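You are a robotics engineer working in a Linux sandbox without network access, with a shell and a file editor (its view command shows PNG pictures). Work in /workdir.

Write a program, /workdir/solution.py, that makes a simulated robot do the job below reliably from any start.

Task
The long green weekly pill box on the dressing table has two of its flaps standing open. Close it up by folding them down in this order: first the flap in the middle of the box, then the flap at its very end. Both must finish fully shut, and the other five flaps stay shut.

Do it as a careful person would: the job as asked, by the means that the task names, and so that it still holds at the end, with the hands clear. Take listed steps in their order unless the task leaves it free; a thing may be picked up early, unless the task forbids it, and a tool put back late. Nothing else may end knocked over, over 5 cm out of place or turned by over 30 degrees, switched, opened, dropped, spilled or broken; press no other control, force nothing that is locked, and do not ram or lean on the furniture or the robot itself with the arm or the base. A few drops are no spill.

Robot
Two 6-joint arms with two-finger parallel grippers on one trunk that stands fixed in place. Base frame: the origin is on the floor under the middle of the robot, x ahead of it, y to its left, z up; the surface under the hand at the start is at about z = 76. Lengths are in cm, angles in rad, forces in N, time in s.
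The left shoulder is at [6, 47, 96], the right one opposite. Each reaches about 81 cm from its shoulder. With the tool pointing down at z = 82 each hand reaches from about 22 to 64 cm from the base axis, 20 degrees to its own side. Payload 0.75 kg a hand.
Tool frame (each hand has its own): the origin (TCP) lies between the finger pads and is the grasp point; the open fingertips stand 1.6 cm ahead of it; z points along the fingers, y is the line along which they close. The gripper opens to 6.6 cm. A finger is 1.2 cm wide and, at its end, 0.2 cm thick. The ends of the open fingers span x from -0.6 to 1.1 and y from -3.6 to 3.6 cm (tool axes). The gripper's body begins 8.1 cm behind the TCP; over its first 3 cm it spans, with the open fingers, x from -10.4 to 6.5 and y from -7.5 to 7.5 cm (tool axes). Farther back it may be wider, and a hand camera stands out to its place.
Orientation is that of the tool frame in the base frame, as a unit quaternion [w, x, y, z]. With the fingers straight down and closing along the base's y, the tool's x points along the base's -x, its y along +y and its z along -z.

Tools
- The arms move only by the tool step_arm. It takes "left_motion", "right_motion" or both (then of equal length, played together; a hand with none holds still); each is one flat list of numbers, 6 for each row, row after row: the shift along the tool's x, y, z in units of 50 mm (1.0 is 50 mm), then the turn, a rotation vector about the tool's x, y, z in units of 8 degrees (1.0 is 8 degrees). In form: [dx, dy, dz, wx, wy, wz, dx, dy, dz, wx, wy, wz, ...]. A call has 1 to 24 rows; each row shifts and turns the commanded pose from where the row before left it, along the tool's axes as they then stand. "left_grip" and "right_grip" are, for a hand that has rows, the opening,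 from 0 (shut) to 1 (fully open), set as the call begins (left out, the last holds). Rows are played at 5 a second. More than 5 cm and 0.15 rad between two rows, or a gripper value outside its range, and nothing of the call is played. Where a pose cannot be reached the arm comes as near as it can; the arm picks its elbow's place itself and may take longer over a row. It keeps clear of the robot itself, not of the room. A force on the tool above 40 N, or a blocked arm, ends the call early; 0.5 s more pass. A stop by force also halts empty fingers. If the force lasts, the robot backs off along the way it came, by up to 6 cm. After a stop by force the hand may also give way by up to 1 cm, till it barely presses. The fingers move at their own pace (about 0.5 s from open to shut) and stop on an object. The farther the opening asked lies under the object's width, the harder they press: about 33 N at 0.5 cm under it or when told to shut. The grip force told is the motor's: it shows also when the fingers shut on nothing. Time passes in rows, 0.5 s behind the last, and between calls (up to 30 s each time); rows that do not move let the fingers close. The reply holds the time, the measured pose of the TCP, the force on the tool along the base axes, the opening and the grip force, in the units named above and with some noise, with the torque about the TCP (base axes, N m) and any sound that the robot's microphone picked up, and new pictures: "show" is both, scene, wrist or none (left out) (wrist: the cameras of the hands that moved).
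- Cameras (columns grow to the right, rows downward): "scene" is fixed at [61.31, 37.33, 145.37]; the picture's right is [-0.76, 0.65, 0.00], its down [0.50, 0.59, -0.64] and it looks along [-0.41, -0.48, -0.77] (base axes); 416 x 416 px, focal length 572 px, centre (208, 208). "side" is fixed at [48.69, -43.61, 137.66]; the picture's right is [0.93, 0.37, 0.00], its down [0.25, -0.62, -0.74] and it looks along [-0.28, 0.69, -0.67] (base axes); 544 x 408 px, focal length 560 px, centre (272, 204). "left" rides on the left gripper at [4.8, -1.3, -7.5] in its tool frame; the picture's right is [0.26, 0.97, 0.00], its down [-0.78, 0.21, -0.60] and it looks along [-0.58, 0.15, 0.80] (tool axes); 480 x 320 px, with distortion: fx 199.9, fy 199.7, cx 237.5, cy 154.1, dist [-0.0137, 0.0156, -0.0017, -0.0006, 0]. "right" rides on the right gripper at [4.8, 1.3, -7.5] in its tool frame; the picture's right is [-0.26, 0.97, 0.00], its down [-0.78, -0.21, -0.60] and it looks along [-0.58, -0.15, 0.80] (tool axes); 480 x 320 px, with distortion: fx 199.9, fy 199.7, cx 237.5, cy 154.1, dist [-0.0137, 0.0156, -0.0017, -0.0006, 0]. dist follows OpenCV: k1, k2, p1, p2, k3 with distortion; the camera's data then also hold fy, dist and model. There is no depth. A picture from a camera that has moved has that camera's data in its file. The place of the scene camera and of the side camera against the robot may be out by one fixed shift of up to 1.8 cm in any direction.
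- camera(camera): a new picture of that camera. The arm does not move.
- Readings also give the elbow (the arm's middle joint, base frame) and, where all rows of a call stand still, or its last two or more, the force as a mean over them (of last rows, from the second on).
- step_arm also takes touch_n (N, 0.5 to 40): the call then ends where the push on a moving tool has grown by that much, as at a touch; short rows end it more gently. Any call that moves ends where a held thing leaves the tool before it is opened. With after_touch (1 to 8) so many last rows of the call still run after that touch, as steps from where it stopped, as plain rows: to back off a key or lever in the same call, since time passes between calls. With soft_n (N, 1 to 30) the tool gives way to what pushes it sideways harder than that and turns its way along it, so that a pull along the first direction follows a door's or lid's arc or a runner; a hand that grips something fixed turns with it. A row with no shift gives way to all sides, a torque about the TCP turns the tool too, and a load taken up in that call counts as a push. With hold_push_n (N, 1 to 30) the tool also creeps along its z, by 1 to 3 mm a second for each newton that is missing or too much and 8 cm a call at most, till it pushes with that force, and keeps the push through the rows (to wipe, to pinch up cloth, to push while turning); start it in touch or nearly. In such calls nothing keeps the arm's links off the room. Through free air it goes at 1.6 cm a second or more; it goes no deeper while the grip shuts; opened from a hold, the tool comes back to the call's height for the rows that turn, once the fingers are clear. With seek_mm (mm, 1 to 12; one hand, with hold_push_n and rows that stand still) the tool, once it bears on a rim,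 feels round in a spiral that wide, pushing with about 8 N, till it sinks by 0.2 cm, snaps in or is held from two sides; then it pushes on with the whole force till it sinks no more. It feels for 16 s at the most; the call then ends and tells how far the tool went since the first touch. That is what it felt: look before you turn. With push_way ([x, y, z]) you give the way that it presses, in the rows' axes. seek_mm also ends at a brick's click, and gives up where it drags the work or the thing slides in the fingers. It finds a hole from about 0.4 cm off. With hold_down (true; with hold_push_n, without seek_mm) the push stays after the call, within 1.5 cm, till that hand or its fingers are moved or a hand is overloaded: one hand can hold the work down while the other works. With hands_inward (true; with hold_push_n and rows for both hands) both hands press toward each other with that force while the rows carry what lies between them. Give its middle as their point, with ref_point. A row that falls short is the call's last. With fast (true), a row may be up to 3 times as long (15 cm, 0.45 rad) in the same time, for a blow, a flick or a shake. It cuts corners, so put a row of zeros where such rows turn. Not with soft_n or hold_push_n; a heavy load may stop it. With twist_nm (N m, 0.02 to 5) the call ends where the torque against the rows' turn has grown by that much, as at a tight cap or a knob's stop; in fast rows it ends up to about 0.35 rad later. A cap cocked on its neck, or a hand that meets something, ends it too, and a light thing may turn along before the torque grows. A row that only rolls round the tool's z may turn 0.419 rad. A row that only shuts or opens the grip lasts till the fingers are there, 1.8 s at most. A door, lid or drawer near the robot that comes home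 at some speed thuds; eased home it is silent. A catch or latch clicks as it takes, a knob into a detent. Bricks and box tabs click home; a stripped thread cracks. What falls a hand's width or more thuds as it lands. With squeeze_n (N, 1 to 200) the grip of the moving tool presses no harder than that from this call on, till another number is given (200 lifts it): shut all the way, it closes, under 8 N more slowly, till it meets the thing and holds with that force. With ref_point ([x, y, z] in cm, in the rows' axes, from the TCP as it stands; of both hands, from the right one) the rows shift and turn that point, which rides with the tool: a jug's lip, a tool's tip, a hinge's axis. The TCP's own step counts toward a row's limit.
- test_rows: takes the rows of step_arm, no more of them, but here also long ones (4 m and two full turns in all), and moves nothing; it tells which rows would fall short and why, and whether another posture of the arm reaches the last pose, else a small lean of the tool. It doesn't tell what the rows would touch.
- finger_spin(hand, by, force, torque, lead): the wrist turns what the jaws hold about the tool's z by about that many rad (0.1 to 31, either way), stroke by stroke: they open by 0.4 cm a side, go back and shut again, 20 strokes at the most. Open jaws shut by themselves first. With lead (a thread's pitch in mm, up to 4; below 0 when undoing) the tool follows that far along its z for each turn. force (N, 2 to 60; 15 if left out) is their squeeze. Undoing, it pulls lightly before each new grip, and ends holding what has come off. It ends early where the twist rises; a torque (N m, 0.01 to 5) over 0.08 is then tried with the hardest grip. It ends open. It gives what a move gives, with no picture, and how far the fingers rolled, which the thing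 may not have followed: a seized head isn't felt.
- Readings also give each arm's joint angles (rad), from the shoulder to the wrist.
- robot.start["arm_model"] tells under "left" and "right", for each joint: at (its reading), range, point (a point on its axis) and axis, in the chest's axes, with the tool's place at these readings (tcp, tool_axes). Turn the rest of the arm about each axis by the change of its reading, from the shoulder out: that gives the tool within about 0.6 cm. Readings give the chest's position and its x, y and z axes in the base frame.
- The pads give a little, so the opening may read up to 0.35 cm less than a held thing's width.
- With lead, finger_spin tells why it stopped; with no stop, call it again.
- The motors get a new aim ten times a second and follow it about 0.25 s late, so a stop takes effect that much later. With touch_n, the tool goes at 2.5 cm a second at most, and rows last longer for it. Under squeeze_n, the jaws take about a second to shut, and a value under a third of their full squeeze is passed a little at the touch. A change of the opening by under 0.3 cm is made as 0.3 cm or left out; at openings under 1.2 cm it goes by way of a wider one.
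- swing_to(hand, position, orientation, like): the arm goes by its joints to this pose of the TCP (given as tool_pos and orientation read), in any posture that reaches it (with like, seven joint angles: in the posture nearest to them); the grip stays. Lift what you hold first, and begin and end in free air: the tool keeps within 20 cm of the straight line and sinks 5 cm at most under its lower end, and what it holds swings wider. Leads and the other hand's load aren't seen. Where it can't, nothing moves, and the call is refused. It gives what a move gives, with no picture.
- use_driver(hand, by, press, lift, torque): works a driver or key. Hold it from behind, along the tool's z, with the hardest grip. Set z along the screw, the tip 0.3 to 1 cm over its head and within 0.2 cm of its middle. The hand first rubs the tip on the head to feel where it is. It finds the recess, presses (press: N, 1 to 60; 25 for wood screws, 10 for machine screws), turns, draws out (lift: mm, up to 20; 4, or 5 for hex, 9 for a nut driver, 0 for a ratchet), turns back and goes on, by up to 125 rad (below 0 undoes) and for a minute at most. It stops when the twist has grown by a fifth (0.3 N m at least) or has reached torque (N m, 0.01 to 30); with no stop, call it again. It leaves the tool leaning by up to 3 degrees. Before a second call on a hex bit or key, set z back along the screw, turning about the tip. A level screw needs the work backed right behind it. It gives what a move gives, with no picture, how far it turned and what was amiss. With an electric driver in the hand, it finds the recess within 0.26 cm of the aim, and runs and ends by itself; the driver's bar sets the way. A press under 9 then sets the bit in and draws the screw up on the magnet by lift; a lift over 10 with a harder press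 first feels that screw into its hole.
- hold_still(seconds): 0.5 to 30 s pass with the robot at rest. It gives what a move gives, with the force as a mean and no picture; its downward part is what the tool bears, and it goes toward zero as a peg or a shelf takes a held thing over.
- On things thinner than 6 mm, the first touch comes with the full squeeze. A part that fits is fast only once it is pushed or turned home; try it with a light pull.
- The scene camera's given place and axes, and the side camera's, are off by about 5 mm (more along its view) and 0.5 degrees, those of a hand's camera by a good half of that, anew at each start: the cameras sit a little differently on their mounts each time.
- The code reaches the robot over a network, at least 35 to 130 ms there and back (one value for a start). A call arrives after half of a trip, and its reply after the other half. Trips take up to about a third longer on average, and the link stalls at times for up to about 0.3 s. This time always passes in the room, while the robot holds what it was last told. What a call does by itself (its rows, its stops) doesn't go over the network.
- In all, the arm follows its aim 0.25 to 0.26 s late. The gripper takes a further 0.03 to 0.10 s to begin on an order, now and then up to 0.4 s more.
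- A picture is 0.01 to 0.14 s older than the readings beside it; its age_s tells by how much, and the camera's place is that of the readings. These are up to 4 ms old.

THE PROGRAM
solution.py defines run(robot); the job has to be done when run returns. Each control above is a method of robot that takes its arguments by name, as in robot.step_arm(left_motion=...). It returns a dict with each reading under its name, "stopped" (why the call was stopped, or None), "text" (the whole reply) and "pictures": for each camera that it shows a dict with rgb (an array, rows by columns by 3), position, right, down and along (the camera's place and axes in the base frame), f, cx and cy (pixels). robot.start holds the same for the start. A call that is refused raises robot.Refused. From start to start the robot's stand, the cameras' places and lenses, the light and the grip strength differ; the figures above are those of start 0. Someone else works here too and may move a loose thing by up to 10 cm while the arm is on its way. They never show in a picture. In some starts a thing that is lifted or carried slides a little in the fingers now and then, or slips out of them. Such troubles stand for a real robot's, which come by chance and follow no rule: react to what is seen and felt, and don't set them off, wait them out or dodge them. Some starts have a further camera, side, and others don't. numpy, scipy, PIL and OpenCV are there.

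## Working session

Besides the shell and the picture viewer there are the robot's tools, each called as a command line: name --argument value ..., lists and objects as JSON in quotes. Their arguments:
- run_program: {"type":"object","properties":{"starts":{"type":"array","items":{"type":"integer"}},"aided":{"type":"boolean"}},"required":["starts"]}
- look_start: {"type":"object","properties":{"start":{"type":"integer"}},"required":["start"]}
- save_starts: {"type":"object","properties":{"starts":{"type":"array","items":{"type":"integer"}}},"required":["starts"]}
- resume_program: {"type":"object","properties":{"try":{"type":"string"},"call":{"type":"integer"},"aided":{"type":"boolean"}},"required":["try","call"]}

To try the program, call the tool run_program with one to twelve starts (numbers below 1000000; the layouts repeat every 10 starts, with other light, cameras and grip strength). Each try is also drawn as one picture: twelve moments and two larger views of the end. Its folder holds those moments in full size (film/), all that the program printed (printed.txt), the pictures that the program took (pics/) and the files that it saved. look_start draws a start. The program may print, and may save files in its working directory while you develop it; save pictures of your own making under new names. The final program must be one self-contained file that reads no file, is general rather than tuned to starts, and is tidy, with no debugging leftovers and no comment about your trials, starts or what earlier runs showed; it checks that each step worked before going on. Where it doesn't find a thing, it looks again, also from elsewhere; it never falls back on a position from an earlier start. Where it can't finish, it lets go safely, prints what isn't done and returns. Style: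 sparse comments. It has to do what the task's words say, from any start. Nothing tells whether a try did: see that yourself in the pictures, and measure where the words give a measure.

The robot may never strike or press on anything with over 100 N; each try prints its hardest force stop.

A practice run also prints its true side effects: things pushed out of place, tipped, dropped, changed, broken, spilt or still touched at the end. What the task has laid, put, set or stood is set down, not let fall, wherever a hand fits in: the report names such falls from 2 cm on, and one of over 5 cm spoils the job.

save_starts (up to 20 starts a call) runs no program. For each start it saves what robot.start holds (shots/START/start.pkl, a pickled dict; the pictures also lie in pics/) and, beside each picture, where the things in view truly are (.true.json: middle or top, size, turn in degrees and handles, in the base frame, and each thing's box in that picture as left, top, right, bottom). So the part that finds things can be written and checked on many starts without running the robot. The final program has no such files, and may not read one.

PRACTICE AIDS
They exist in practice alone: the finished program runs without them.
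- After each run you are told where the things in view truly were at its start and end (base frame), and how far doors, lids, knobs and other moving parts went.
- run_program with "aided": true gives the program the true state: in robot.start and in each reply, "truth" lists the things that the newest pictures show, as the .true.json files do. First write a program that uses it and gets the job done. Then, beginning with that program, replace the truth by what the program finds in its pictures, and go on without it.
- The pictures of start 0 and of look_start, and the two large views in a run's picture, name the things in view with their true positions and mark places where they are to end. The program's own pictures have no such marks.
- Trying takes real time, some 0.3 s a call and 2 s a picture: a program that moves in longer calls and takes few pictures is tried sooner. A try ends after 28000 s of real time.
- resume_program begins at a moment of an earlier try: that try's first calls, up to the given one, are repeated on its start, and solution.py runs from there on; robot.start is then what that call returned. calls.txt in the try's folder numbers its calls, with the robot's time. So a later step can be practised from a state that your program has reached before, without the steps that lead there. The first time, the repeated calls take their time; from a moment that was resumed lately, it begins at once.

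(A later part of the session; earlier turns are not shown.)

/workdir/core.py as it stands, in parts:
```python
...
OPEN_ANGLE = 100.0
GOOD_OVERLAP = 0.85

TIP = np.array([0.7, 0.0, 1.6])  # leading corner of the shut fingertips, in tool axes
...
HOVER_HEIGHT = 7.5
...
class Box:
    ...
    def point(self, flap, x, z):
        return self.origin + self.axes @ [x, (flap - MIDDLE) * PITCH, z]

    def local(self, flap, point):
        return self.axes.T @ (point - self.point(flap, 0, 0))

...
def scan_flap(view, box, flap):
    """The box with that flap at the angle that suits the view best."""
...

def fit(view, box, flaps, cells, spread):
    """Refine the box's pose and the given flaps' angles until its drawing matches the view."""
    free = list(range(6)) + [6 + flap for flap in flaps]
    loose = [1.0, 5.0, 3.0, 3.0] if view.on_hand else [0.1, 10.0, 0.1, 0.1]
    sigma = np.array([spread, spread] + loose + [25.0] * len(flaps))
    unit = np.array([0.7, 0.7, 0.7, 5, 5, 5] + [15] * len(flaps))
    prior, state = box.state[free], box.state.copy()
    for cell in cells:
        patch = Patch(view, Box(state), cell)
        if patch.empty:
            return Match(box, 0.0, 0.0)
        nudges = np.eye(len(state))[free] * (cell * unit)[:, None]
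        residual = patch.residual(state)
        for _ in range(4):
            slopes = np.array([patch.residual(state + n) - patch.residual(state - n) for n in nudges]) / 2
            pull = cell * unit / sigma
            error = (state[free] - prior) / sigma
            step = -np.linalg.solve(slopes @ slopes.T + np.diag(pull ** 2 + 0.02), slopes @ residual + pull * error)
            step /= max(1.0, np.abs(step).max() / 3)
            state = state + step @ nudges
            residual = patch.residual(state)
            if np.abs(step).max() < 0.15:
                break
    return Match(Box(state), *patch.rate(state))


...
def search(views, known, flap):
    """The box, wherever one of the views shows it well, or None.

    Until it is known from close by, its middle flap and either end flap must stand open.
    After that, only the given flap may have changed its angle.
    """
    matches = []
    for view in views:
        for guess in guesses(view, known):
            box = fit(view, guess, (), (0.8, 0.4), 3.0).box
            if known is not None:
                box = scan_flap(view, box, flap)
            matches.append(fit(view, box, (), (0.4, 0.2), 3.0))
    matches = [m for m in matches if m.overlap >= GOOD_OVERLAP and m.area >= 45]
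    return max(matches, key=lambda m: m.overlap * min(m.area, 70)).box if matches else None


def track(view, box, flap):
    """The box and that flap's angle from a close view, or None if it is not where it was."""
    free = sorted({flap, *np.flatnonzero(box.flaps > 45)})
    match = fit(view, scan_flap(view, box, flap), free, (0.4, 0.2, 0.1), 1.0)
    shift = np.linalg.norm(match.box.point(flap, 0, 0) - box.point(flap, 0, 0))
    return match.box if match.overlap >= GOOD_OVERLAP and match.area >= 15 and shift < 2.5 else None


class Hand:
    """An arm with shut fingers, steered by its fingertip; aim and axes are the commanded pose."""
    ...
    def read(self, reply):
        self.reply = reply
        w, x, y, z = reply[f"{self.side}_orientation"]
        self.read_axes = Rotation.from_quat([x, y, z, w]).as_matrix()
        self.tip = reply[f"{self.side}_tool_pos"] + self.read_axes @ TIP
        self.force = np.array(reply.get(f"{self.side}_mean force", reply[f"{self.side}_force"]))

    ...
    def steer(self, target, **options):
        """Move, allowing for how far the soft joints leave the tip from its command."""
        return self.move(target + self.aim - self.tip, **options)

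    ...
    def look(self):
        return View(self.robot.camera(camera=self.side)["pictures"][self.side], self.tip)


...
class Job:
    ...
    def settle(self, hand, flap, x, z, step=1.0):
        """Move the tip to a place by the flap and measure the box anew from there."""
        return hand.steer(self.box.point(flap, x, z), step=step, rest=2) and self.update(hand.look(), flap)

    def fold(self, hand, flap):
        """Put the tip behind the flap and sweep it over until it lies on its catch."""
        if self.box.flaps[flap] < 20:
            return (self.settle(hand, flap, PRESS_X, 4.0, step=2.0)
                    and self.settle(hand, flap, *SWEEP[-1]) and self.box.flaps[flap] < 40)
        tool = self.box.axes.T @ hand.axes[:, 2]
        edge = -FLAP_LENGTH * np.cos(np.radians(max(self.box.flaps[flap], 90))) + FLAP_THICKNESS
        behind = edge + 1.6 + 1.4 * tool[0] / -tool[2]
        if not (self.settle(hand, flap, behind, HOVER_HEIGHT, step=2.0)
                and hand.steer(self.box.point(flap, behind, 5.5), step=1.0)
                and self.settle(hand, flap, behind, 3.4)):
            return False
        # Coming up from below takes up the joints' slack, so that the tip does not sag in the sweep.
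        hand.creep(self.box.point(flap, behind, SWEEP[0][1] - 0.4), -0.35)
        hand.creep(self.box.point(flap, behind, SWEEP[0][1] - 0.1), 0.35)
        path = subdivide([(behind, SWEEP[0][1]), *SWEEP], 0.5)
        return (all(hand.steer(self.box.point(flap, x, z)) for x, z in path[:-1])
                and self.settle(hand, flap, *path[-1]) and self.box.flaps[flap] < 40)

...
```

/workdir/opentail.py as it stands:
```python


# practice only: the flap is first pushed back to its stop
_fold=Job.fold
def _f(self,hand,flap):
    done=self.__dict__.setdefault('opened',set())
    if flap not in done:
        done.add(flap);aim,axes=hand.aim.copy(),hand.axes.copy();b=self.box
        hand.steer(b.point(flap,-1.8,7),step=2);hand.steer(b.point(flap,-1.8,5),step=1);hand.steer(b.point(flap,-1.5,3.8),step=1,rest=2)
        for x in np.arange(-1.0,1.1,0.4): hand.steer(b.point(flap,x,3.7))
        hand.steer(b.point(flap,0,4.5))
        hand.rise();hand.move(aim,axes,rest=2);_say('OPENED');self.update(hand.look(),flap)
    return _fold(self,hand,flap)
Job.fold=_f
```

```bash
cd /workdir && for s in 25 20; do echo == $s; grep -v '^ fit' runs/008_start$s/trace.txt | awk '/OPENED/{print;next} /^FIT/{print;next} /TRUE/{k=$0; sub(/.*TRUE/,"",k); if(k!=p){print; p=k}}' | cut -c1-140 | sed 's/True  //'; done
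```

```text
== 25
FIT q0.96 a145 [37.3 -6.5 78.6  0.1 -1.4  1.2] [  0.  100.  101.9] [-2.39 -1.14 12.95]
  mv r 9.6 [35.56 -6.47 83.61] [0.27 0.17 0.78] [3. 3. 5.]   TRUE [36.0, -7.0, 77.2] -90.0 0
OPENED
FIT q0.97 a146 [37.4 -6.5 78.6  0.1 -1.5  0.9] [  0.  109.8 102. ] [-2.12 -0.94 11.67]
FIT q0.97 a62 [37.6 -6.5 78.4  0.1 -1.   0.5] [  0.  109.4  99.4] [ 3.05 -0.14  9.1 ]
FIT q0.96 a52 [37.8 -6.5 78.3 -0.2 -1.1 -1. ] [  0.  107.7  96.5] [ 3.46 -0.04  3.49]
FIT q0.93 a112 [37.6 -6.5 78.4  0.  -1.6  0.7] [ 0.  19.3 99.4] [-3.11  0.06  1.53]
  mv r 53.0 [34.56 -6.33 78.97] [0.4  0.14 0.99] [ 5.  6. 10.]   TRUE [36.1, -6.9, 77.2] -90.0 0
  mv r 54.3 [34.63 -6.2  78.95] [0.56 0.33 1.32] [ 3.  4. 12.]   TRUE [36.1, -6.8, 77.2] -90.0 0
  mv r 58.4 [34.64 -6.17 79.15] [0.03 0.01 0.38] [-11. -15.   1.]   TRUE [36.1, -6.9, 77.2] -90.0 0
  mv r 60.1 [34.35 -6.61 78.77] [ 0.14 -0.01 -0.69] [ 9. 15. -3.]   TRUE [36.0, -7.0, 77.2] -90.0 0
FIT q0.94 a112 [37.6 -6.5 78.4  0.1 -1.7  0.2] [ 0.  -1.1 98.5] [-3.33 -0.03  1.67]
FIT q0.97 a153 [38.3 -6.8 78.6  2.7 -0.6  0.1] [ 0.   0.  99.1] [-3.16 10.78 13.09]
OPENED
FIT q0.96 a157 [38.4 -6.8 78.5  2.7 -0.6 -0.2] [  0.    0.  110.8] [-2.91 10.4  11.27]
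FIT q0.88 a22 [38.5 -6.7 79.3  2.   2.5 -2.3] [  0.    0.  112.8] [3.01 8.86 8.62]
FIT q0.89 a24 [38.2 -6.9 79.8 -0.5 10.1 -7.4] [ 0.   0.  98.8] [3.64 9.21 2.82]
FIT q0.95 a119 [38.5 -6.7 78.4  3.1 -0.8  0.2] [ 0.   0.  51.8] [-3.13  8.93  2.87]
FIT q0.96 a148 [38.6 -6.8 78.6  3.  -0.7 -1.5] [  0.    0.  106.4] [-3.21 10.25 11.37]
FIT q0.75 a17 [38.8 -5.8 82.   6.1 14.7 -1.8] [  0.    0.  126.2] [3.52 7.43 6.08]
FIT q0.96 a141 [38.3 -6.9 78.5  3.  -0.8  0.2] [  0.    0.  107.9] [-2.61  9.92 11.59]
FIT q0.86 a22 [38.2 -6.6 79.9  2.3  3.5 -0.8] [  0.   0. 115.] [3.12 8.65 7.76]
FIT q0.89 a22 [37.7 -6.7 80.2 -1.6  8.1 -2.3] [  0.    0.  102.5] [3.43 9.29 3.27]
FIT q0.95 a121 [38.4 -6.7 78.4  3.  -0.7  0.3] [  0.   0. 110.] [-3.32  9.22  3.3 ]
FIT q0.96 a149 [38.4 -6.8 78.5  2.9 -0.7 -0.5] [  0.    0.  100.5] [-3.22 10.3  11.13]
FIT q0.95 a21 [38.3 -7.  78.8  2.5 -0.1 -0.7] [  0.    0.  102.5] [2.72 9.03 9.05]
FIT q0.99 a30 [38.4 -7.  78.7  2.3  0.6  0.3] [  0.    0.  103.5] [2.98 8.78 3.56]
FIT q0.96 a113 [38.5 -6.7 78.3  2.7  0.1 -0.4] [ 0.   0.  21.2] [-3.5   8.84  1.74]
  mv l 179.9 [34.97  1.7  78.92] [ 0.22 -0.65  1.1 ] [ 2. -6.  8.]   TRUE [36.0, -7.1, 77.2] -90.0 0
  mv l 183.8 [35.05  1.61 78.82] [ 0.55 -1.23  2.05] [  7. -13.  16.]   TRUE [36.1, -7.1, 77.2] -90.0 0
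  mv l 186.4 [35.06  1.67 78.81] [ 0.8  -1.59  2.74] [ 10. -18.  17.]   TRUE [36.0, -7.1, 77.2] -90.0 0
  mv l 192.5 [35.18  1.59 79.04] [ 0.17 -0.12  0.43] [-12.  18.   3.]   TRUE [36.0, -6.8, 77.2] -90.0 0
FIT q0.96 a116 [38.6 -6.5 78.4  2.8 -0.7 -0.4] [0. 0. 1.] [-3.29  8.72  1.58]
FIT q0.98 a145 [37.4 -6.3 78.6  0.1 -1.3  1. ] [0.  1.4 0. ] [-2.11 -1.82 12.65]
== 20
FIT q0.96 a142 [42.5 -1.7 78.9  0.6 -1.4  0.7] [  0.   99.1 101.1] [-3.62 -2.56 13.19]
  mv r 9.1 [40.7  -1.63 83.87] [-0.04 -0.27  0.35] [-12. -17.   0.]   TRUE [41.0, -2.0, 77.2] -90.0 0
OPENED
FIT q0.96 a136 [42.5 -1.6 78.9  0.5 -1.5  0.6] [  0.  109.8 101. ] [-3.96 -2.72 11.09]
FIT q0.97 a66 [42.9 -1.8 78.7  0.6 -1.8 -0.6] [  0.  109.1 100.3] [3.28 0.05 9.48]
FIT q0.97 a47 [42.8 -1.8 78.4 -0.  -0.8 -2.2] [  0.  107.  100.3] [3.8  0.12 3.46]
FIT q0.93 a101 [42.5 -1.7 78.7  0.6 -1.9  0.7] [ 0.  16.8 99.5] [-3.04  0.1   1.36]
  mv r 58.3 [39.44 -1.57 79.26] [0.28 0.19 0.29] [10. 12.  4.]   TRUE [41.0, -2.1, 77.2] -90.0 0
  mv r 59.7 [39.5  -1.48 79.23] [0.4  0.32 0.76] [ 9. 11.  7.]   TRUE [41.0, -2.0, 77.2] -90.0 0
  mv r 61.1 [39.52 -1.45 79.2 ] [0.54 0.46 1.08] [ 9. 12.  9.]   TRUE [41.1, -1.9, 77.2] -90.0 0
  mv r 66.8 [39.44 -1.47 78.98] [1.07 1.06 2.27] [13. 15. 14.] click  TRUE [41.0, -1.9, 77.2] -90.0 1
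  mv r 70.1 [39.26 -1.57 79.25] [-0.18 -0.09  0.27] [-13. -16.   2.]   TRUE [40.9, -2.0, 77.2] -90.0 0
FIT q0.94 a100 [42.5 -1.6 78.7  0.6 -1.8  0.8] [  0.   -0.6 100. ] [-3.29 -0.14  1.42]
FIT q0.96 a151 [43.1 -1.8 78.9  0.6 -1.7  1.5] [ 0.   0.  98.9] [-3.79 10.45 12.93]
  mv l 96.9 [43.5   7.24 82.42] [ 0.42 -0.03 -0.48] [ 19. -18.   2.]   TRUE [40.5, -2.0, 77.2] -88.0 0
OPENED
FIT q0.96 a152 [42.6 -1.6 78.9  3.4 -1.8  1.3] [  0.   0. 112.] [-2.43 10.13 11.35]
FIT q0.97 a24 [42.6 -1.7 79.   3.6 -1.7  1.3] [  0.    0.  113.8] [3.36 9.06 9.09]
  mv l 105.3 [45.99  7.4  82.32] [ 0.31 -0.35  0.95] [ 3. -4.  6.]   TRUE [40.4, -1.9, 77.2] -87.0 0
FIT q0.97 a27 [42.6 -1.5 79.2  2.9 -0.5  1.5] [  0.    0.  118.1] [3.88 8.76 3.11]
FIT q0.95 a114 [42.6 -1.6 78.7  3.  -1.3  1.2] [ 0.  0. 60.] [-3.34  8.81  2.2 ]
FIT q0.96 a140 [42.8 -1.7 79.1  3.5 -2.  -0.1] [  0.    0.  106.2] [-2.7  10.17 11.76]
FIT q0.98 a21 [42.9 -1.6 78.8  3.3 -1.9 -1. ] [  0.    0.  106.9] [3.17 8.72 9.35]
FIT q0.98 a26 [42.8 -1.5 79.1  3.3 -0.2 -2.2] [  0.   0. 111.] [3.6  8.76 2.94]
FIT q0.95 a117 [42.6 -1.6 78.6  2.9 -1.   1.1] [ 0.  0. 33.] [-3.14  8.96  2.08]
  mv l 173.5 [39.01  6.91 78.85] [ 0.36 -0.31  1.16] [-2.  2.  9.]   TRUE [40.4, -2.0, 77.2] -87.0 0
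  mv l 174.9 [39.07  6.82 78.83] [ 0.46 -0.46  1.49] [ 1. -1. 11.]   TRUE [40.5, -2.1, 77.2] -87.0 0
  mv l 176.4 [39.17  6.74 78.77] [ 0.66 -0.7   1.78] [ 3. -4. 15.]   TRUE [40.5, -2.2, 77.2] -87.0 0
  mv l 177.7 [39.15  6.69 78.58] [ 0.82 -0.99  1.94] [ 8. -9. 18.] click  TRUE [40.6, -2.2, 77.2] -87.0 0
  mv l 180.9 [39.12  6.81 78.89] [-0.02  0.13  0.32] [-12.  15.   2.]   TRUE [40.4, -2.0, 77.2] -87.0 0
FIT q0.96 a120 [42.7 -1.6 78.7  2.8 -1.3  1.1] [0.  0.  1.4] [-3.3   8.89  1.75]
FIT q0.98 a138 [41.8 -1.5 78.9  3.1 -1.   1.1] [ 0.  -0.1  0. ] [-2.82 -3.52 12.39]
```

```bash
cd /workdir && grep -n -v '^ fit' runs/008_start25/trace.txt | grep -B1 -E 'FIT q0.(8|7)|a2[0-9] |a3[0-9] ' | cut -c1-120; grep -n camera runs/008_start25/calls.txt | head -3; python - <<'E'
import re
L=open('runs/008_start25/calls.txt').read().splitlines()
print(L[:5]); print(L[150:156])
E
```

```text
165:  mv l 88.1 [41.18  2.23 87.91] [-0.04 -0.1   0.38] [-17.  21.  -3.] True  
166:FIT q0.88 a22 [38.5 -6.7 79.3  2.   2.5 -2.3] [  0.    0.  112.8] [3.01 8.86 8.62]
--
168:  mv l 91.2 [41.92  2.29 82.63] [ 0.29 -0.3   0.88] [ 4. -4.  6.] True    TRUE [36.0, -7.0, 77.2] -90.0 0
169:FIT q0.89 a24 [38.2 -6.9 79.8 -0.5 10.1 -7.4] [ 0.   0.  98.8] [3.64 9.21 2.82]
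--
202:  mv l 115.3 [41.52  1.97 88.08] [-0.22 -0.09  0.47] [-16.  20.  -3.] True  
203:FIT q0.75 a17 [38.8 -5.8 82.   6.1 14.7 -1.8] [  0.    0.  126.2] [3.52 7.43 6.08]
--
211:  mv l 120.0 [40.96  2.12 87.63] [-0.18 -0.22  0.21] [-17.  20.  -3.] True  
212:FIT q0.86 a22 [38.2 -6.6 79.9  2.3  3.5 -0.8] [  0.   0. 115.] [3.12 8.65 7.76]
--
214:  mv l 122.9 [41.4   2.48 83.43] [ 0.18 -0.3   1.03] [ 3. -4.  6.] True    TRUE [36.0, -7.0, 77.2] -90.0 0
215:FIT q0.89 a22 [37.7 -6.7 80.2 -1.6  8.1 -2.3] [  0.    0.  102.5] [3.43 9.29 3.27]
--
245:  mv l 147.3 [40.66  2.12 87.89] [-0.38  0.02  0.26] [-17.  21.  -3.] True  
246:FIT q0.95 a21 [38.3 -7.  78.8  2.5 -0.1 -0.7] [  0.    0.  102.5] [2.72 9.03 9.05]
--
248:  mv l 150.4 [40.97  1.91 82.23] [ 0.04 -0.43  0.99] [ 3. -5.  6.] True    TRUE [36.0, -7.0, 77.2] -90.0 0
249:FIT q0.99 a30 [38.4 -7.  78.7  2.3  0.6  0.3] [  0.    0.  103.5] [2.98 8.78 3.56]
3:3 6.5 s camera
6:6 9.7 s camera
8:8 11.2 s camera
['1 4.2 s step_arm', '2 6.4 s step_arm', '3 6.5 s camera', '4 8.4 s step_arm', '5 9.6 s step_arm']
['151 96.7 s step_arm', '152 96.8 s camera', '153 97.6 s step_arm', '154 97.7 s camera', '155 98.5 s step_arm', '156 98.6 s camera']
```

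```bash
cd /workdir && python - <<'E'
import cv2,numpy as np,os
L=[l.split() for l in open('runs/008_start25/calls.txt')]
ims=[]
for t in (88.1,91.2,115.3,122.9,147.3,150.4):
    c=[l for l in L if l[3]=='camera' and 0<=float(l[1])-t<0.45]
    n=int(c[-1][0]);f=f'runs/008_start25/pics/{n:03d}_left.png'
    print(t,f,os.path.exists(f))
    if os.path.exists(f): ims.append(cv2.imread(f))
while len(ims)<6: ims.append(np.zeros((320,480,3),np.uint8))
cv2.imwrite('/tmp/m.png',np.vstack([np.hstack(ims[:3]),np.hstack(ims[3:])]))
E
ls runs/008_start25/pics | wc -l
```

```text
88.1 runs/008_start25/pics/136_left.png False
91.2 runs/008_start25/pics/140_left.png False
115.3 runs/008_start25/pics/186_left.png True
122.9 runs/008_start25/pics/195_left.png True
147.3 runs/008_start25/pics/242_left.png False
150.4 runs/008_start25/pics/246_left.png False
346
```

View /tmp/m.png

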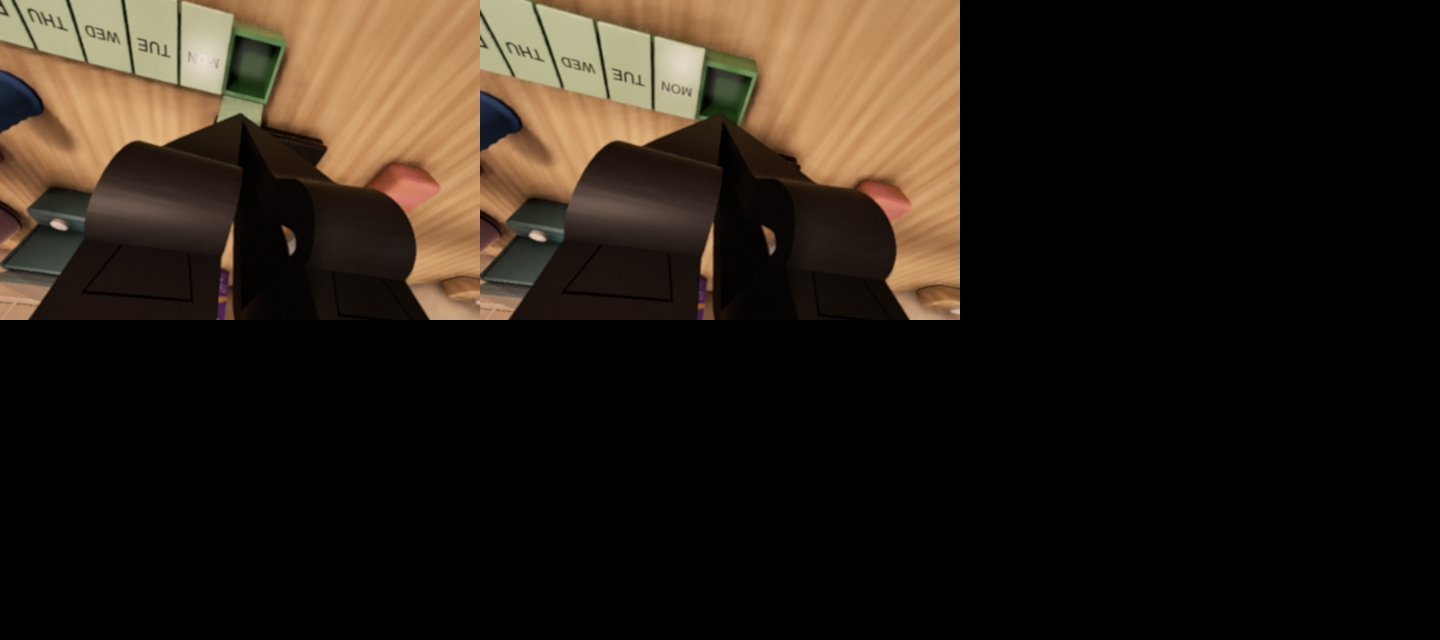

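```bash
cd /workdir && cat runs/008_start25/pics/186_left.json; echo; python - <<'E'
import json,glob,numpy as np,cv2
F=sorted(glob.glob('runs/008_start25/pics/*_left.json'))
P=[(f,json.load(open(f))) for f in F]
def tip(d):
    # camera sits at [4.8,-1.3,-7.5] in tool axes
    A=np.array([d[k] for k in ('right','down','along')])
    T=np.array([[0.26,0.97,0],[-0.78,0.21,-0.60],[-0.58,0.15,0.80]])
    R=A.T@T
    return np.array(d['position'])+R@(np.array([0.7,0,1.6])-[4.8,-1.3,-7.5])
ims=[]
for t in ([41.18,2.23,87.91],[41.92,2.29,82.63],[41.52,1.97,88.08],[41.4,2.48,83.43],[40.66,2.12,87.89],[40.97,1.91,82.23]):
    f,d=min(P,key=lambda p:np.linalg.norm(tip(p[1])-t))
    print(f,tip(d).round(2),t);ims.append(cv2.imread(f[:-4]+'png'))
cv2.imwrite('/tmp/m.png',np.vstack([np.hstack(ims[:3]),np.hstack(ims[3:])]))
E
```

```text
{"position": [31.94, 1.19, 91.4], "right": [-0.2579, 0.9625, -0.0846], "down": [0.7191, 0.2497, 0.6485], "along": [0.6453, 0.1064, -0.7565], "f": 199.9, "cx": 237.5, "cy": 154.1, "fy": 199.7, "dist": [-0.0137, 0.0156, -0.0017, -0.0006, 0], "model": "radial", "age_s": 0.03}
runs/008_start25/pics/151_left.json [41.16  2.18 87.88] [41.18, 2.23, 87.91]
runs/008_start25/pics/155_left.json [41.89  2.22 82.61] [41.92, 2.29, 82.63]
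runs/008_start25/pics/206_left.json [41.51  1.88 88.05] [41.52, 1.97, 88.08]
runs/008_start25/pics/215_left.json [41.39  2.42 83.39] [41.4, 2.48, 83.43]
runs/008_start25/pics/267_left.json [40.65  2.05 87.87] [40.66, 2.12, 87.89]
runs/008_start25/pics/271_left.json [40.94  1.83 82.17] [40.97, 1.91, 82.23]
```

View /tmp/m.png

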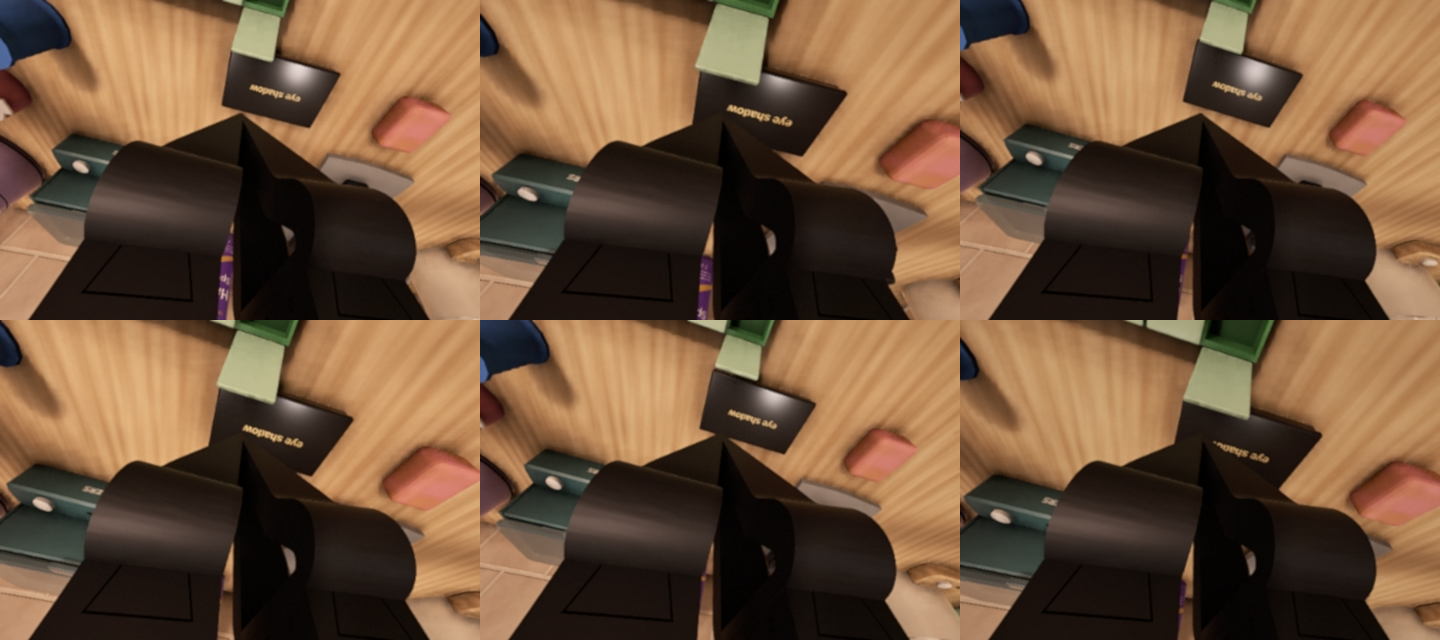

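```bash
cd /workdir && python - <<'E'
s=open('core.py').read()
def rep(a,b):
    global s
    assert s.count(a)==1,(a,s.count(a))
    s=s.replace(a,b)
rep('''GOOD_OVERLAP = 0.85
''','''GOOD_OVERLAP, GOOD_AREA = 0.85, 45.0
PLACE, POSE = [0, 1], [0, 1, 2, 3, 4, 5]  # parts of a Box's state
''')
rep('''def fit(view, box, flaps, cells, spread):
    """Refine the box's pose and the given flaps' angles until its drawing matches the view."""
    free = list(range(6)) + [6 + flap for flap in flaps]
    loose = [1.0, 5.0, 3.0, 3.0] if view.on_hand else [0.1, 10.0, 0.1, 0.1]
    sigma = np.array([spread, spread] + loose + [25.0] * len(flaps))
    unit = np.array([0.7, 0.7, 0.7, 5, 5, 5] + [15] * len(flaps))
''','''def fit(view, box, free, cells, spread):
    """Refine the free parts of the box's state until its drawing matches the view."""
    loose = [1.0, 5.0, 3.0, 3.0] if view.on_hand else [0.1, 10.0, 0.1, 0.1]
    sigma = np.array([spread, spread] + loose + [25.0] * 7)[free]
    unit = np.array([0.7, 0.7, 0.7, 5, 5, 5] + [15] * 7)[free]
''')
rep("box = fit(view, guess, (), (0.8, 0.4), 3.0).box","box = fit(view, guess, POSE, (0.8, 0.4), 3.0).box")
rep("matches.append(fit(view, box, (), (0.4, 0.2), 3.0))","matches.append(fit(view, box, POSE, (0.4, 0.2), 3.0))")
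rep("m.overlap >= GOOD_OVERLAP and m.area >= 45]","m.overlap >= GOOD_OVERLAP and m.area >= GOOD_AREA]")
rep('''    free = sorted({flap, *np.flatnonzero(box.flaps > 45)})
    match = fit(view, scan_flap(view, box, flap), free, (0.4, 0.2, 0.1), 1.0)
    shift = np.linalg.norm(match.box.point(flap, 0, 0) - box.point(flap, 0, 0))
    return match.box if match.overlap >= GOOD_OVERLAP and match.area >= 15 and shift < 2.5 else None
''','''    angles = [6 + other for other in range(7) if other == flap or box.flaps[other] > 45]
    match = fit(view, scan_flap(view, box, flap), POSE + angles, (0.4, 0.2, 0.1), 1.0)
    shift = np.linalg.norm(match.box.point(flap, 0, 0) - box.point(flap, 0, 0))
    return match.box if match.overlap >= GOOD_OVERLAP and match.area >= GOOD_AREA and shift < 2.5 else None


def in_place(view, box):
    """Whether a view, which may show only a corner of the box, agrees with its place."""
    match = fit(view, box, PLACE, (0.4, 0.2), 1.0)
    return match.overlap >= 0.7 and np.linalg.norm(match.box.origin - box.origin) < 1.0
''')
rep('''        if not (self.settle(hand, flap, behind, HOVER_HEIGHT, step=2.0)
                and hand.steer(self.box.point(flap, behind, 5.5), step=1.0)
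                and self.settle(hand, flap, behind, 3.4)):
            return False
''','''        if not (self.settle(hand, flap, -0.5, HOVER_HEIGHT, step=2.0)
                and all(hand.steer(self.box.point(flap, behind, z), step=1.0, rest=1) for z in (6.8, 5.2, 3.6))
                and in_place(hand.look(), self.box)):
            return False
''')
open('core.py','w').write(s)
E
cat > devtail.py <<'E'


_OUT=[]
def _say(*a): _OUT.append(' '.join(map(str,a)))
_move=Hand.move
def _m(self,aim,*a,**k):
    ok=_move(self,aim,*a,**k)
    _say('  mv',self.side[0],self.reply['t'],self.tip.round(2),(self.tip-self.aim).round(2),self.force.round(0),'' if ok else 'FAILED',self.reply['stopped'] or '',self.reply.get('heard',''))
    return ok
Hand.move=_m
_fit=fit
def fit(view,box,free,cells,spread):
    m=_fit(view,box,free,cells,spread)
    tag=' fit' if spread>2 else 'FIT' if len(free)>2 else f'CHK d{np.linalg.norm(m.box.origin-box.origin):.2f}'
    _say(tag,f'q{m.overlap:.2f} a{m.area:.0f}',m.box.state[:6].round(1),m.box.flaps[::3].round(1),m.box.local(3,view.anchor).round(2) if spread<2 else '')
    return m
_survey=Job.survey
def _s(self,flap):
    _say('SURVEY',flap);return _survey(self,flap)
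Job.survey=_s
_run=run
def run(robot):
    try:_run(robot)
    finally:
        open('trace.txt','w').write('\n'.join(_OUT)+'\n')
E
cat core.py devtail.py opentail.py > solution.py; python -c "import solution"
```

```text
(no output)
```

run_program --starts '[25,20]' --aided true

```text
start 25: the program ran to its end; ended at 144 s after 139 calls; force stops 0; side effects: none; picture: runs/009_start25/film.png
truly, at the start (base frame, cm): spare green wednesday lid middle [38.5, -7.0, 80.7], turned to 100.0 degrees (shut 0.0, open 115.0); spare green sunday lid middle [38.5, 1.9, 80.7], turned to 100.0 degrees (shut 0.0, open 115.0); spare green monday lid middle [35.7, -1.1, 78.6], turned to -0.0 degrees (shut 0.0, open 115.0); spare green saturday lid middle [35.7, -15.9, 78.6], turned to -0.0 degrees (shut 0.0, open 115.0); hair roller middle [44.0, -18.0, 79.1], turned -180.0 degrees; eye shadow lid middle [43.9, 5.0, 77.5], turned to -0.0 degrees (shut 0.0, open 115.0); spare green friday lid middle [35.7, -12.9, 78.6], turned to -0.0 degrees (shut 0.0, open 115.0); spare green tuesday lid middle [35.7, -4.0, 78.6], turned to -0.0 degrees (shut 0.0, open 115.0); eye shadow middle [44.0, 5.0, 76.5], turned -90.0 degrees; spare green thursday lid middle [35.7, -10.0, 78.6], turned to -0.0 degrees (shut 0.0, open 115.0); makeup sponge middle [44.0, 19.0, 77.4]; pill organizer middle [36.0, -7.0, 77.2], turned -90.0 degrees; remover pot lid middle [53.0, -26.9, 79.4], turned to -0.0 degrees (shut 0.0, open 150.0); remover pad pot middle [53.0, -27.0, 77.5], turned -180.0 degrees; roller case button middle [60.0, -17.0, 80.3], slid to -0.0 (shut 0.0, open 0.3); flat iron jaw middle [60.9, 19.7, 81.6], turned to 12.0 degrees (shut 12.0, open 0.0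)
truly, at the end (base frame, cm): spare green wednesday lid middle [35.5, -6.9, 78.6], turned to -0.0 degrees (shut 0.0, open 115.0); spare green sunday lid middle [35.4, 2.0, 78.6], turned to -0.0 degrees (shut 0.0, open 115.0); hair brush middle [39.0, 40.0, 77.0], turned -100.0 degrees; spare green saturday lid middle [35.6, -15.8, 78.6], turned to -0.0 degrees (shut 0.0, open 115.0); hair roller middle [44.0, -18.0, 79.1], turned -180.0 degrees; spare green friday lid middle [35.6, -12.8, 78.6], turned to -0.0 degrees (shut 0.0, open 115.0); makeup sponge middle [44.0, 19.0, 77.4]; wax pot middle [45.0, -44.0, 79.5], turned -180.0 degrees; spare green thursday lid middle [35.5, -9.9, 78.6], turned to -0.0 degrees (shut 0.0, open 115.0); remover pot lid middle [53.0, -26.9, 79.4], turned to -0.0 degrees (shut 0.0, open 150.0); remover pad pot middle [53.0, -27.0, 77.5], turned -180.0 degrees; pill organizer middle [35.8, -6.9, 77.2], turned -89.0 degrees; spare green tuesday lid middle [35.4, -3.9, 78.6], turned to -0.0 degrees (shut 0.0, open 115.0); wax warmer dial middle [58.5, -38.0, 80.0], turned to 0.0 degrees (shut 0.0, open 120.0); eye shadow lid middle [43.9, 5.0, 77.5], turned to -0.0 degrees (shut 0.0, open 115.0); spare green monday lid middle [35.4, -1.0, 78.6], turned to -0.0 degrees (shut 0.0, open 115.0)
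truly, parts that move: spare green wednesday lid turns from 0 (shut) to 115 (open) degrees: 100 at the start, -0 to 110.5 on the way, -0 at the end; spare green sunday lid turns from 0 (shut) to 115 (open) degrees: 100 at the start, -0 to 113.8 on the way, -0 at the end; spare green monday lid turns from 0 (shut) to 115 (open) degrees: -0 at the start, -0 to -0 on the way, -0 at the end; spare green saturday lid turns from 0 (shut) to 115 (open) degrees: -0 at the start, -0 to -0 on the way, -0 at the end; eye shadow lid turns from 0 (shut) to 115 (open) degrees: -0 at the start, -0 to -0 on the way, -0 at the end; spare green friday lid turns from 0 (shut) to 115 (open) degrees: -0 at the start, -0 to -0 on the way, -0 at the end; spare green tuesday lid turns from 0 (shut) to 115 (open) degrees: -0 at the start, -0 to -0 on the way, -0 at the end; spare green thursday lid turns from 0 (shut) to 115 (open) degrees: -0 at the start, -0 to -0 on the way, -0 at the end
Both flaps are shut: the middle one first, then the end one.

start 20: the program ran to its end; ended at 152 s after 142 calls; force stops 0; side effects: none; picture: runs/009_start20/film.png
truly, at the start (base frame, cm): spare green wednesday lid middle [43.5, -2.0, 80.7], turned to 100.0 degrees (shut 0.0, open 115.0); spare green sunday lid middle [43.5, 6.9, 80.7], turned to 100.0 degrees (shut 0.0, open 115.0); spare green monday lid middle [40.7, 3.9, 78.6], turned to -0.0 degrees (shut 0.0, open 115.0); spare green saturday lid middle [40.7, -10.9, 78.6], turned to -0.0 degrees (shut 0.0, open 115.0); spare green friday lid middle [40.7, -8.0, 78.6], turned to -0.0 degrees (shut 0.0, open 115.0); spare green tuesday lid middle [40.7, 1.0, 78.6], turned to -0.0 degrees (shut 0.0, open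 115.0); spare green thursday lid middle [40.7, -5.0, 78.6], turned to -0.0 degrees (shut 0.0, open 115.0); hair roller middle [49.0, -13.0, 79.1], turned 180.0 degrees; eye shadow lid middle [48.9, 10.0, 77.5], turned to -0.0 degrees (shut 0.0, open 115.0); eye shadow middle [49.0, 10.0, 76.5], turned -90.0 degrees; pill organizer middle [41.0, -2.0, 77.2], turned -90.0 degrees; makeup sponge middle [49.0, 24.0, 77.4]; remover pot lid middle [58.0, -21.9, 79.4], turned to -0.0 degrees (shut 0.0, open 150.0); remover pad pot middle [58.0, -22.0, 77.5], turned 180.0 degrees; hair brush middle [44.0, 45.0, 77.0], turned -100.0 degrees; wax pot middle [50.0, -39.0, 79.5], turned 180.0 degrees
truly, at the end (base frame, cm): spare green wednesday lid middle [40.0, -1.9, 78.6], turned to -0.0 degrees (shut 0.0, open 115.0); spare green sunday lid middle [39.5, 7.0, 78.6], turned to -0.0 degrees (shut 0.0, open 115.0); hair brush middle [44.0, 45.0, 77.0], turned -100.0 degrees; makeup sponge middle [49.0, 24.0, 77.4]; spare green saturday lid middle [40.5, -10.8, 78.6], turned to -0.0 degrees (shut 0.0, open 115.0); spare green friday lid middle [40.3, -7.8, 78.6], turned to -0.0 degrees (shut 0.0, open 115.0); hair roller middle [49.0, -13.0, 79.1], turned 180.0 degrees; spare green thursday lid middle [40.1, -4.8, 78.6], turned to -0.0 degrees (shut 0.0, open 115.0); spare green monday lid middle [39.6, 4.0, 78.6], turned to -0.0 degrees (shut 0.0, open 115.0); eye shadow lid middle [48.9, 10.0, 77.5], turned to -0.0 degrees (shut 0.0, open 115.0); eye shadow middle [49.0, 10.0, 76.5], turned -90.0 degrees; spare green tuesday lid middle [39.8, 1.1, 78.6], turned to -0.0 degrees (shut 0.0, open 115.0); pill organizer middle [40.3, -1.9, 77.2], turned -87.0 degrees; flat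 iron jaw middle [65.9, 24.7, 81.6], turned to 12.0 degrees (shut 12.0, open 0.0); roller case button middle [65.0, -12.0, 80.3], slid to -0.0 (shut 0.0, open 0.3); gel nail strip middle [49.0, -63.0, 76.4], turned 180.0 degrees
truly, parts that move: spare green wednesday lid turns from 0 (shut) to 115 (open) degrees: 100 at the start, -0 to 109.1 on the way, -0 at the end; spare green sunday lid turns from 0 (shut) to 115 (open) degrees: 100 at the start, -0 to 115 on the way, -0 at the end; spare green monday lid turns from 0 (shut) to 115 (open) degrees: -0 at the start, -0 to -0 on the way, -0 at the end; spare green saturday lid turns from 0 (shut) to 115 (open) degrees: -0 at the start, -0 to -0 on the way, -0 at the end; spare green friday lid turns from 0 (shut) to 115 (open) degrees: -0 at the start, -0 to -0 on the way, -0 at the end; spare green tuesday lid turns from 0 (shut) to 115 (open) degrees: -0 at the start, -0 to -0 on the way, -0 at the end; spare green thursday lid turns from 0 (shut) to 115 (open) degrees: -0 at the start, -0 to -0 on the way, -0 at the end; eye shadow lid turns from 0 (shut) to 115 (open) degrees: -0 at the start, -0 to -0 on the way, -0 at the end
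Both flaps are shut: the middle one first, then the end one.
```

```bash
cd /workdir && for s in 25 20; do echo == $s; grep -E '^(FIT|CHK|SURVEY|OPENED)|FAILED|click' runs/009_start$s/trace.txt | cut -c1-140; done
```

```text
== 25
SURVEY 3
FIT q0.96 a145 [37.3 -6.5 78.6  0.2 -1.6  1.2] [  0.  100.1 102.1] [-2.21 -1.05 13.09]
OPENED
FIT q0.97 a146 [37.4 -6.5 78.6  0.2 -1.5  1.1] [  0.  110.4 102.2] [-2.13 -0.97 11.6 ]
FIT q0.97 a141 [37.4 -6.5 78.5  0.1 -1.4  1.5] [  0.  110.3 102.2] [-0.97 -0.21  8.97]
CHK d0.18 q0.95 a56 [37.6 -6.5 78.5  0.1 -1.4  1.5] [  0.  110.3 102.2] [ 3.52 -0.1   3.69]
FIT q0.93 a108 [37.6 -6.5 78.4 -0.  -1.5  0.3] [  0.   21.6 100.1] [-3.42  0.02  1.84]
  mv r 53.4 [34.44 -6.1  78.74] [0.55 0.68 1.38] [ 5.  9. 14.]   click
FIT q0.92 a104 [37.6 -6.6 78.4 -0.  -1.6  1.2] [ 0.  -0.1 96.9] [-3.37 -0.02  1.05]
SURVEY 6
FIT q0.97 a153 [38.3 -6.9 78.6  2.6 -0.7 -0.1] [ 0.   0.  99.4] [-3.22 10.75 13.13]
OPENED
FIT q0.96 a157 [38.3 -6.9 78.6  2.6 -0.7 -0.1] [  0.    0.  112.4] [-2.91 10.39 11.31]
FIT q0.96 a121 [38.3 -7.  78.6  2.7 -0.8  0. ] [  0.    0.  112.4] [-0.98  9.21  9.33]
CHK d0.24 q0.94 a30 [38.5 -7.1 78.6  2.7 -0.8  0. ] [  0.    0.  112.4] [3.64 8.94 3.53]
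FIT q0.96 a113 [38.4 -6.8 78.3  3.4 -0.4 -0.1] [ 0.   0.  22.6] [-3.33  8.8   1.69]
  mv l 122.8 [34.76  1.49 78.59] [ 0.87 -1.86  3.13] [  8. -16.  20.]   click
FIT q0.96 a115 [38.3 -6.6 78.4  3.5 -0.7 -0. ] [0.  0.  1.2] [-3.25  8.68  1.59]
SURVEY 3
FIT q0.98 a144 [37.2 -6.3 78.6  0.9 -1.3  1. ] [0.  1.6 0. ] [-1.78 -1.67 12.98]
== 20
SURVEY 3
FIT q0.96 a142 [42.3 -1.7 78.9  0.6 -1.6  1.1] [  0.   99.6 101.4] [-3.63 -2.59 13.18]
OPENED
FIT q0.96 a135 [42.4 -1.6 78.9  0.5 -1.5  0.9] [  0.  108.1 101.2] [-3.96 -2.73 11.17]
FIT q0.97 a144 [42.4 -1.7 78.9  0.6 -1.6  1.5] [  0.  108.8 101.2] [-0.49  0.02  9.18]
CHK d0.10 q0.95 a57 [42.5 -1.8 78.9  0.6 -1.6  1.5] [  0.  108.8 101.2] [3.53 0.1  3.56]
FIT q0.93 a92 [42.5 -1.7 78.7  0.6 -1.9  0.8] [ 0.  16.1 99.5] [-3.59 -0.16  1.47]
  mv r 59.3 [39.43 -1.32 78.97] [0.58 1.06 1.93] [ 8. 11. 14.]   click
FIT q0.94 a98 [42.5 -1.8 78.7  0.7 -1.8  0.7] [ 0.  -0.3 99.6] [-3.37  0.12  1.58]
SURVEY 6
FIT q0.96 a151 [43.  -1.9 78.8  0.7 -1.7  2. ] [ 0.   0.  99.1] [-3.62 10.34 13.12]
OPENED
FIT q0.96 a155 [42.7 -1.7 78.9  2.6 -2.   1.5] [  0.    0.  111.8] [-3.01 10.01 11.36]
FIT q0.96 a112 [42.7 -1.7 79.   2.4 -1.5  1.6] [  0.   0. 112.] [-0.71  9.02  9.31]
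CHK d0.18 q0.95 a29 [42.8 -1.7 79.   2.4 -1.5  1.6] [  0.   0. 112.] [3.6  8.87 3.42]
FIT q0.95 a117 [42.6 -1.7 78.6  3.3 -1.2  1.4] [ 0.   0.  32.4] [-3.12  8.97  1.95]
  mv l 130.2 [38.98  6.74 78.62] [ 0.53 -0.71  1.63] [ 6. -8. 13.]   click
FIT q0.96 a118 [42.5 -1.5 78.7  3.4 -1.4  1. ] [0.  0.  0.8] [-3.18  8.78  1.41]
SURVEY 3
FIT q0.98 a138 [41.6 -1.4 78.8  3.7 -1.3  1.3] [ 0.  -0.4  0. ] [-3.08 -3.63 12.14]
```

```bash
cd /workdir && cp core.py core_v3.py && cat core.py devtail.py > solution.py; python -c "import solution"
```

```text
(no output)
```

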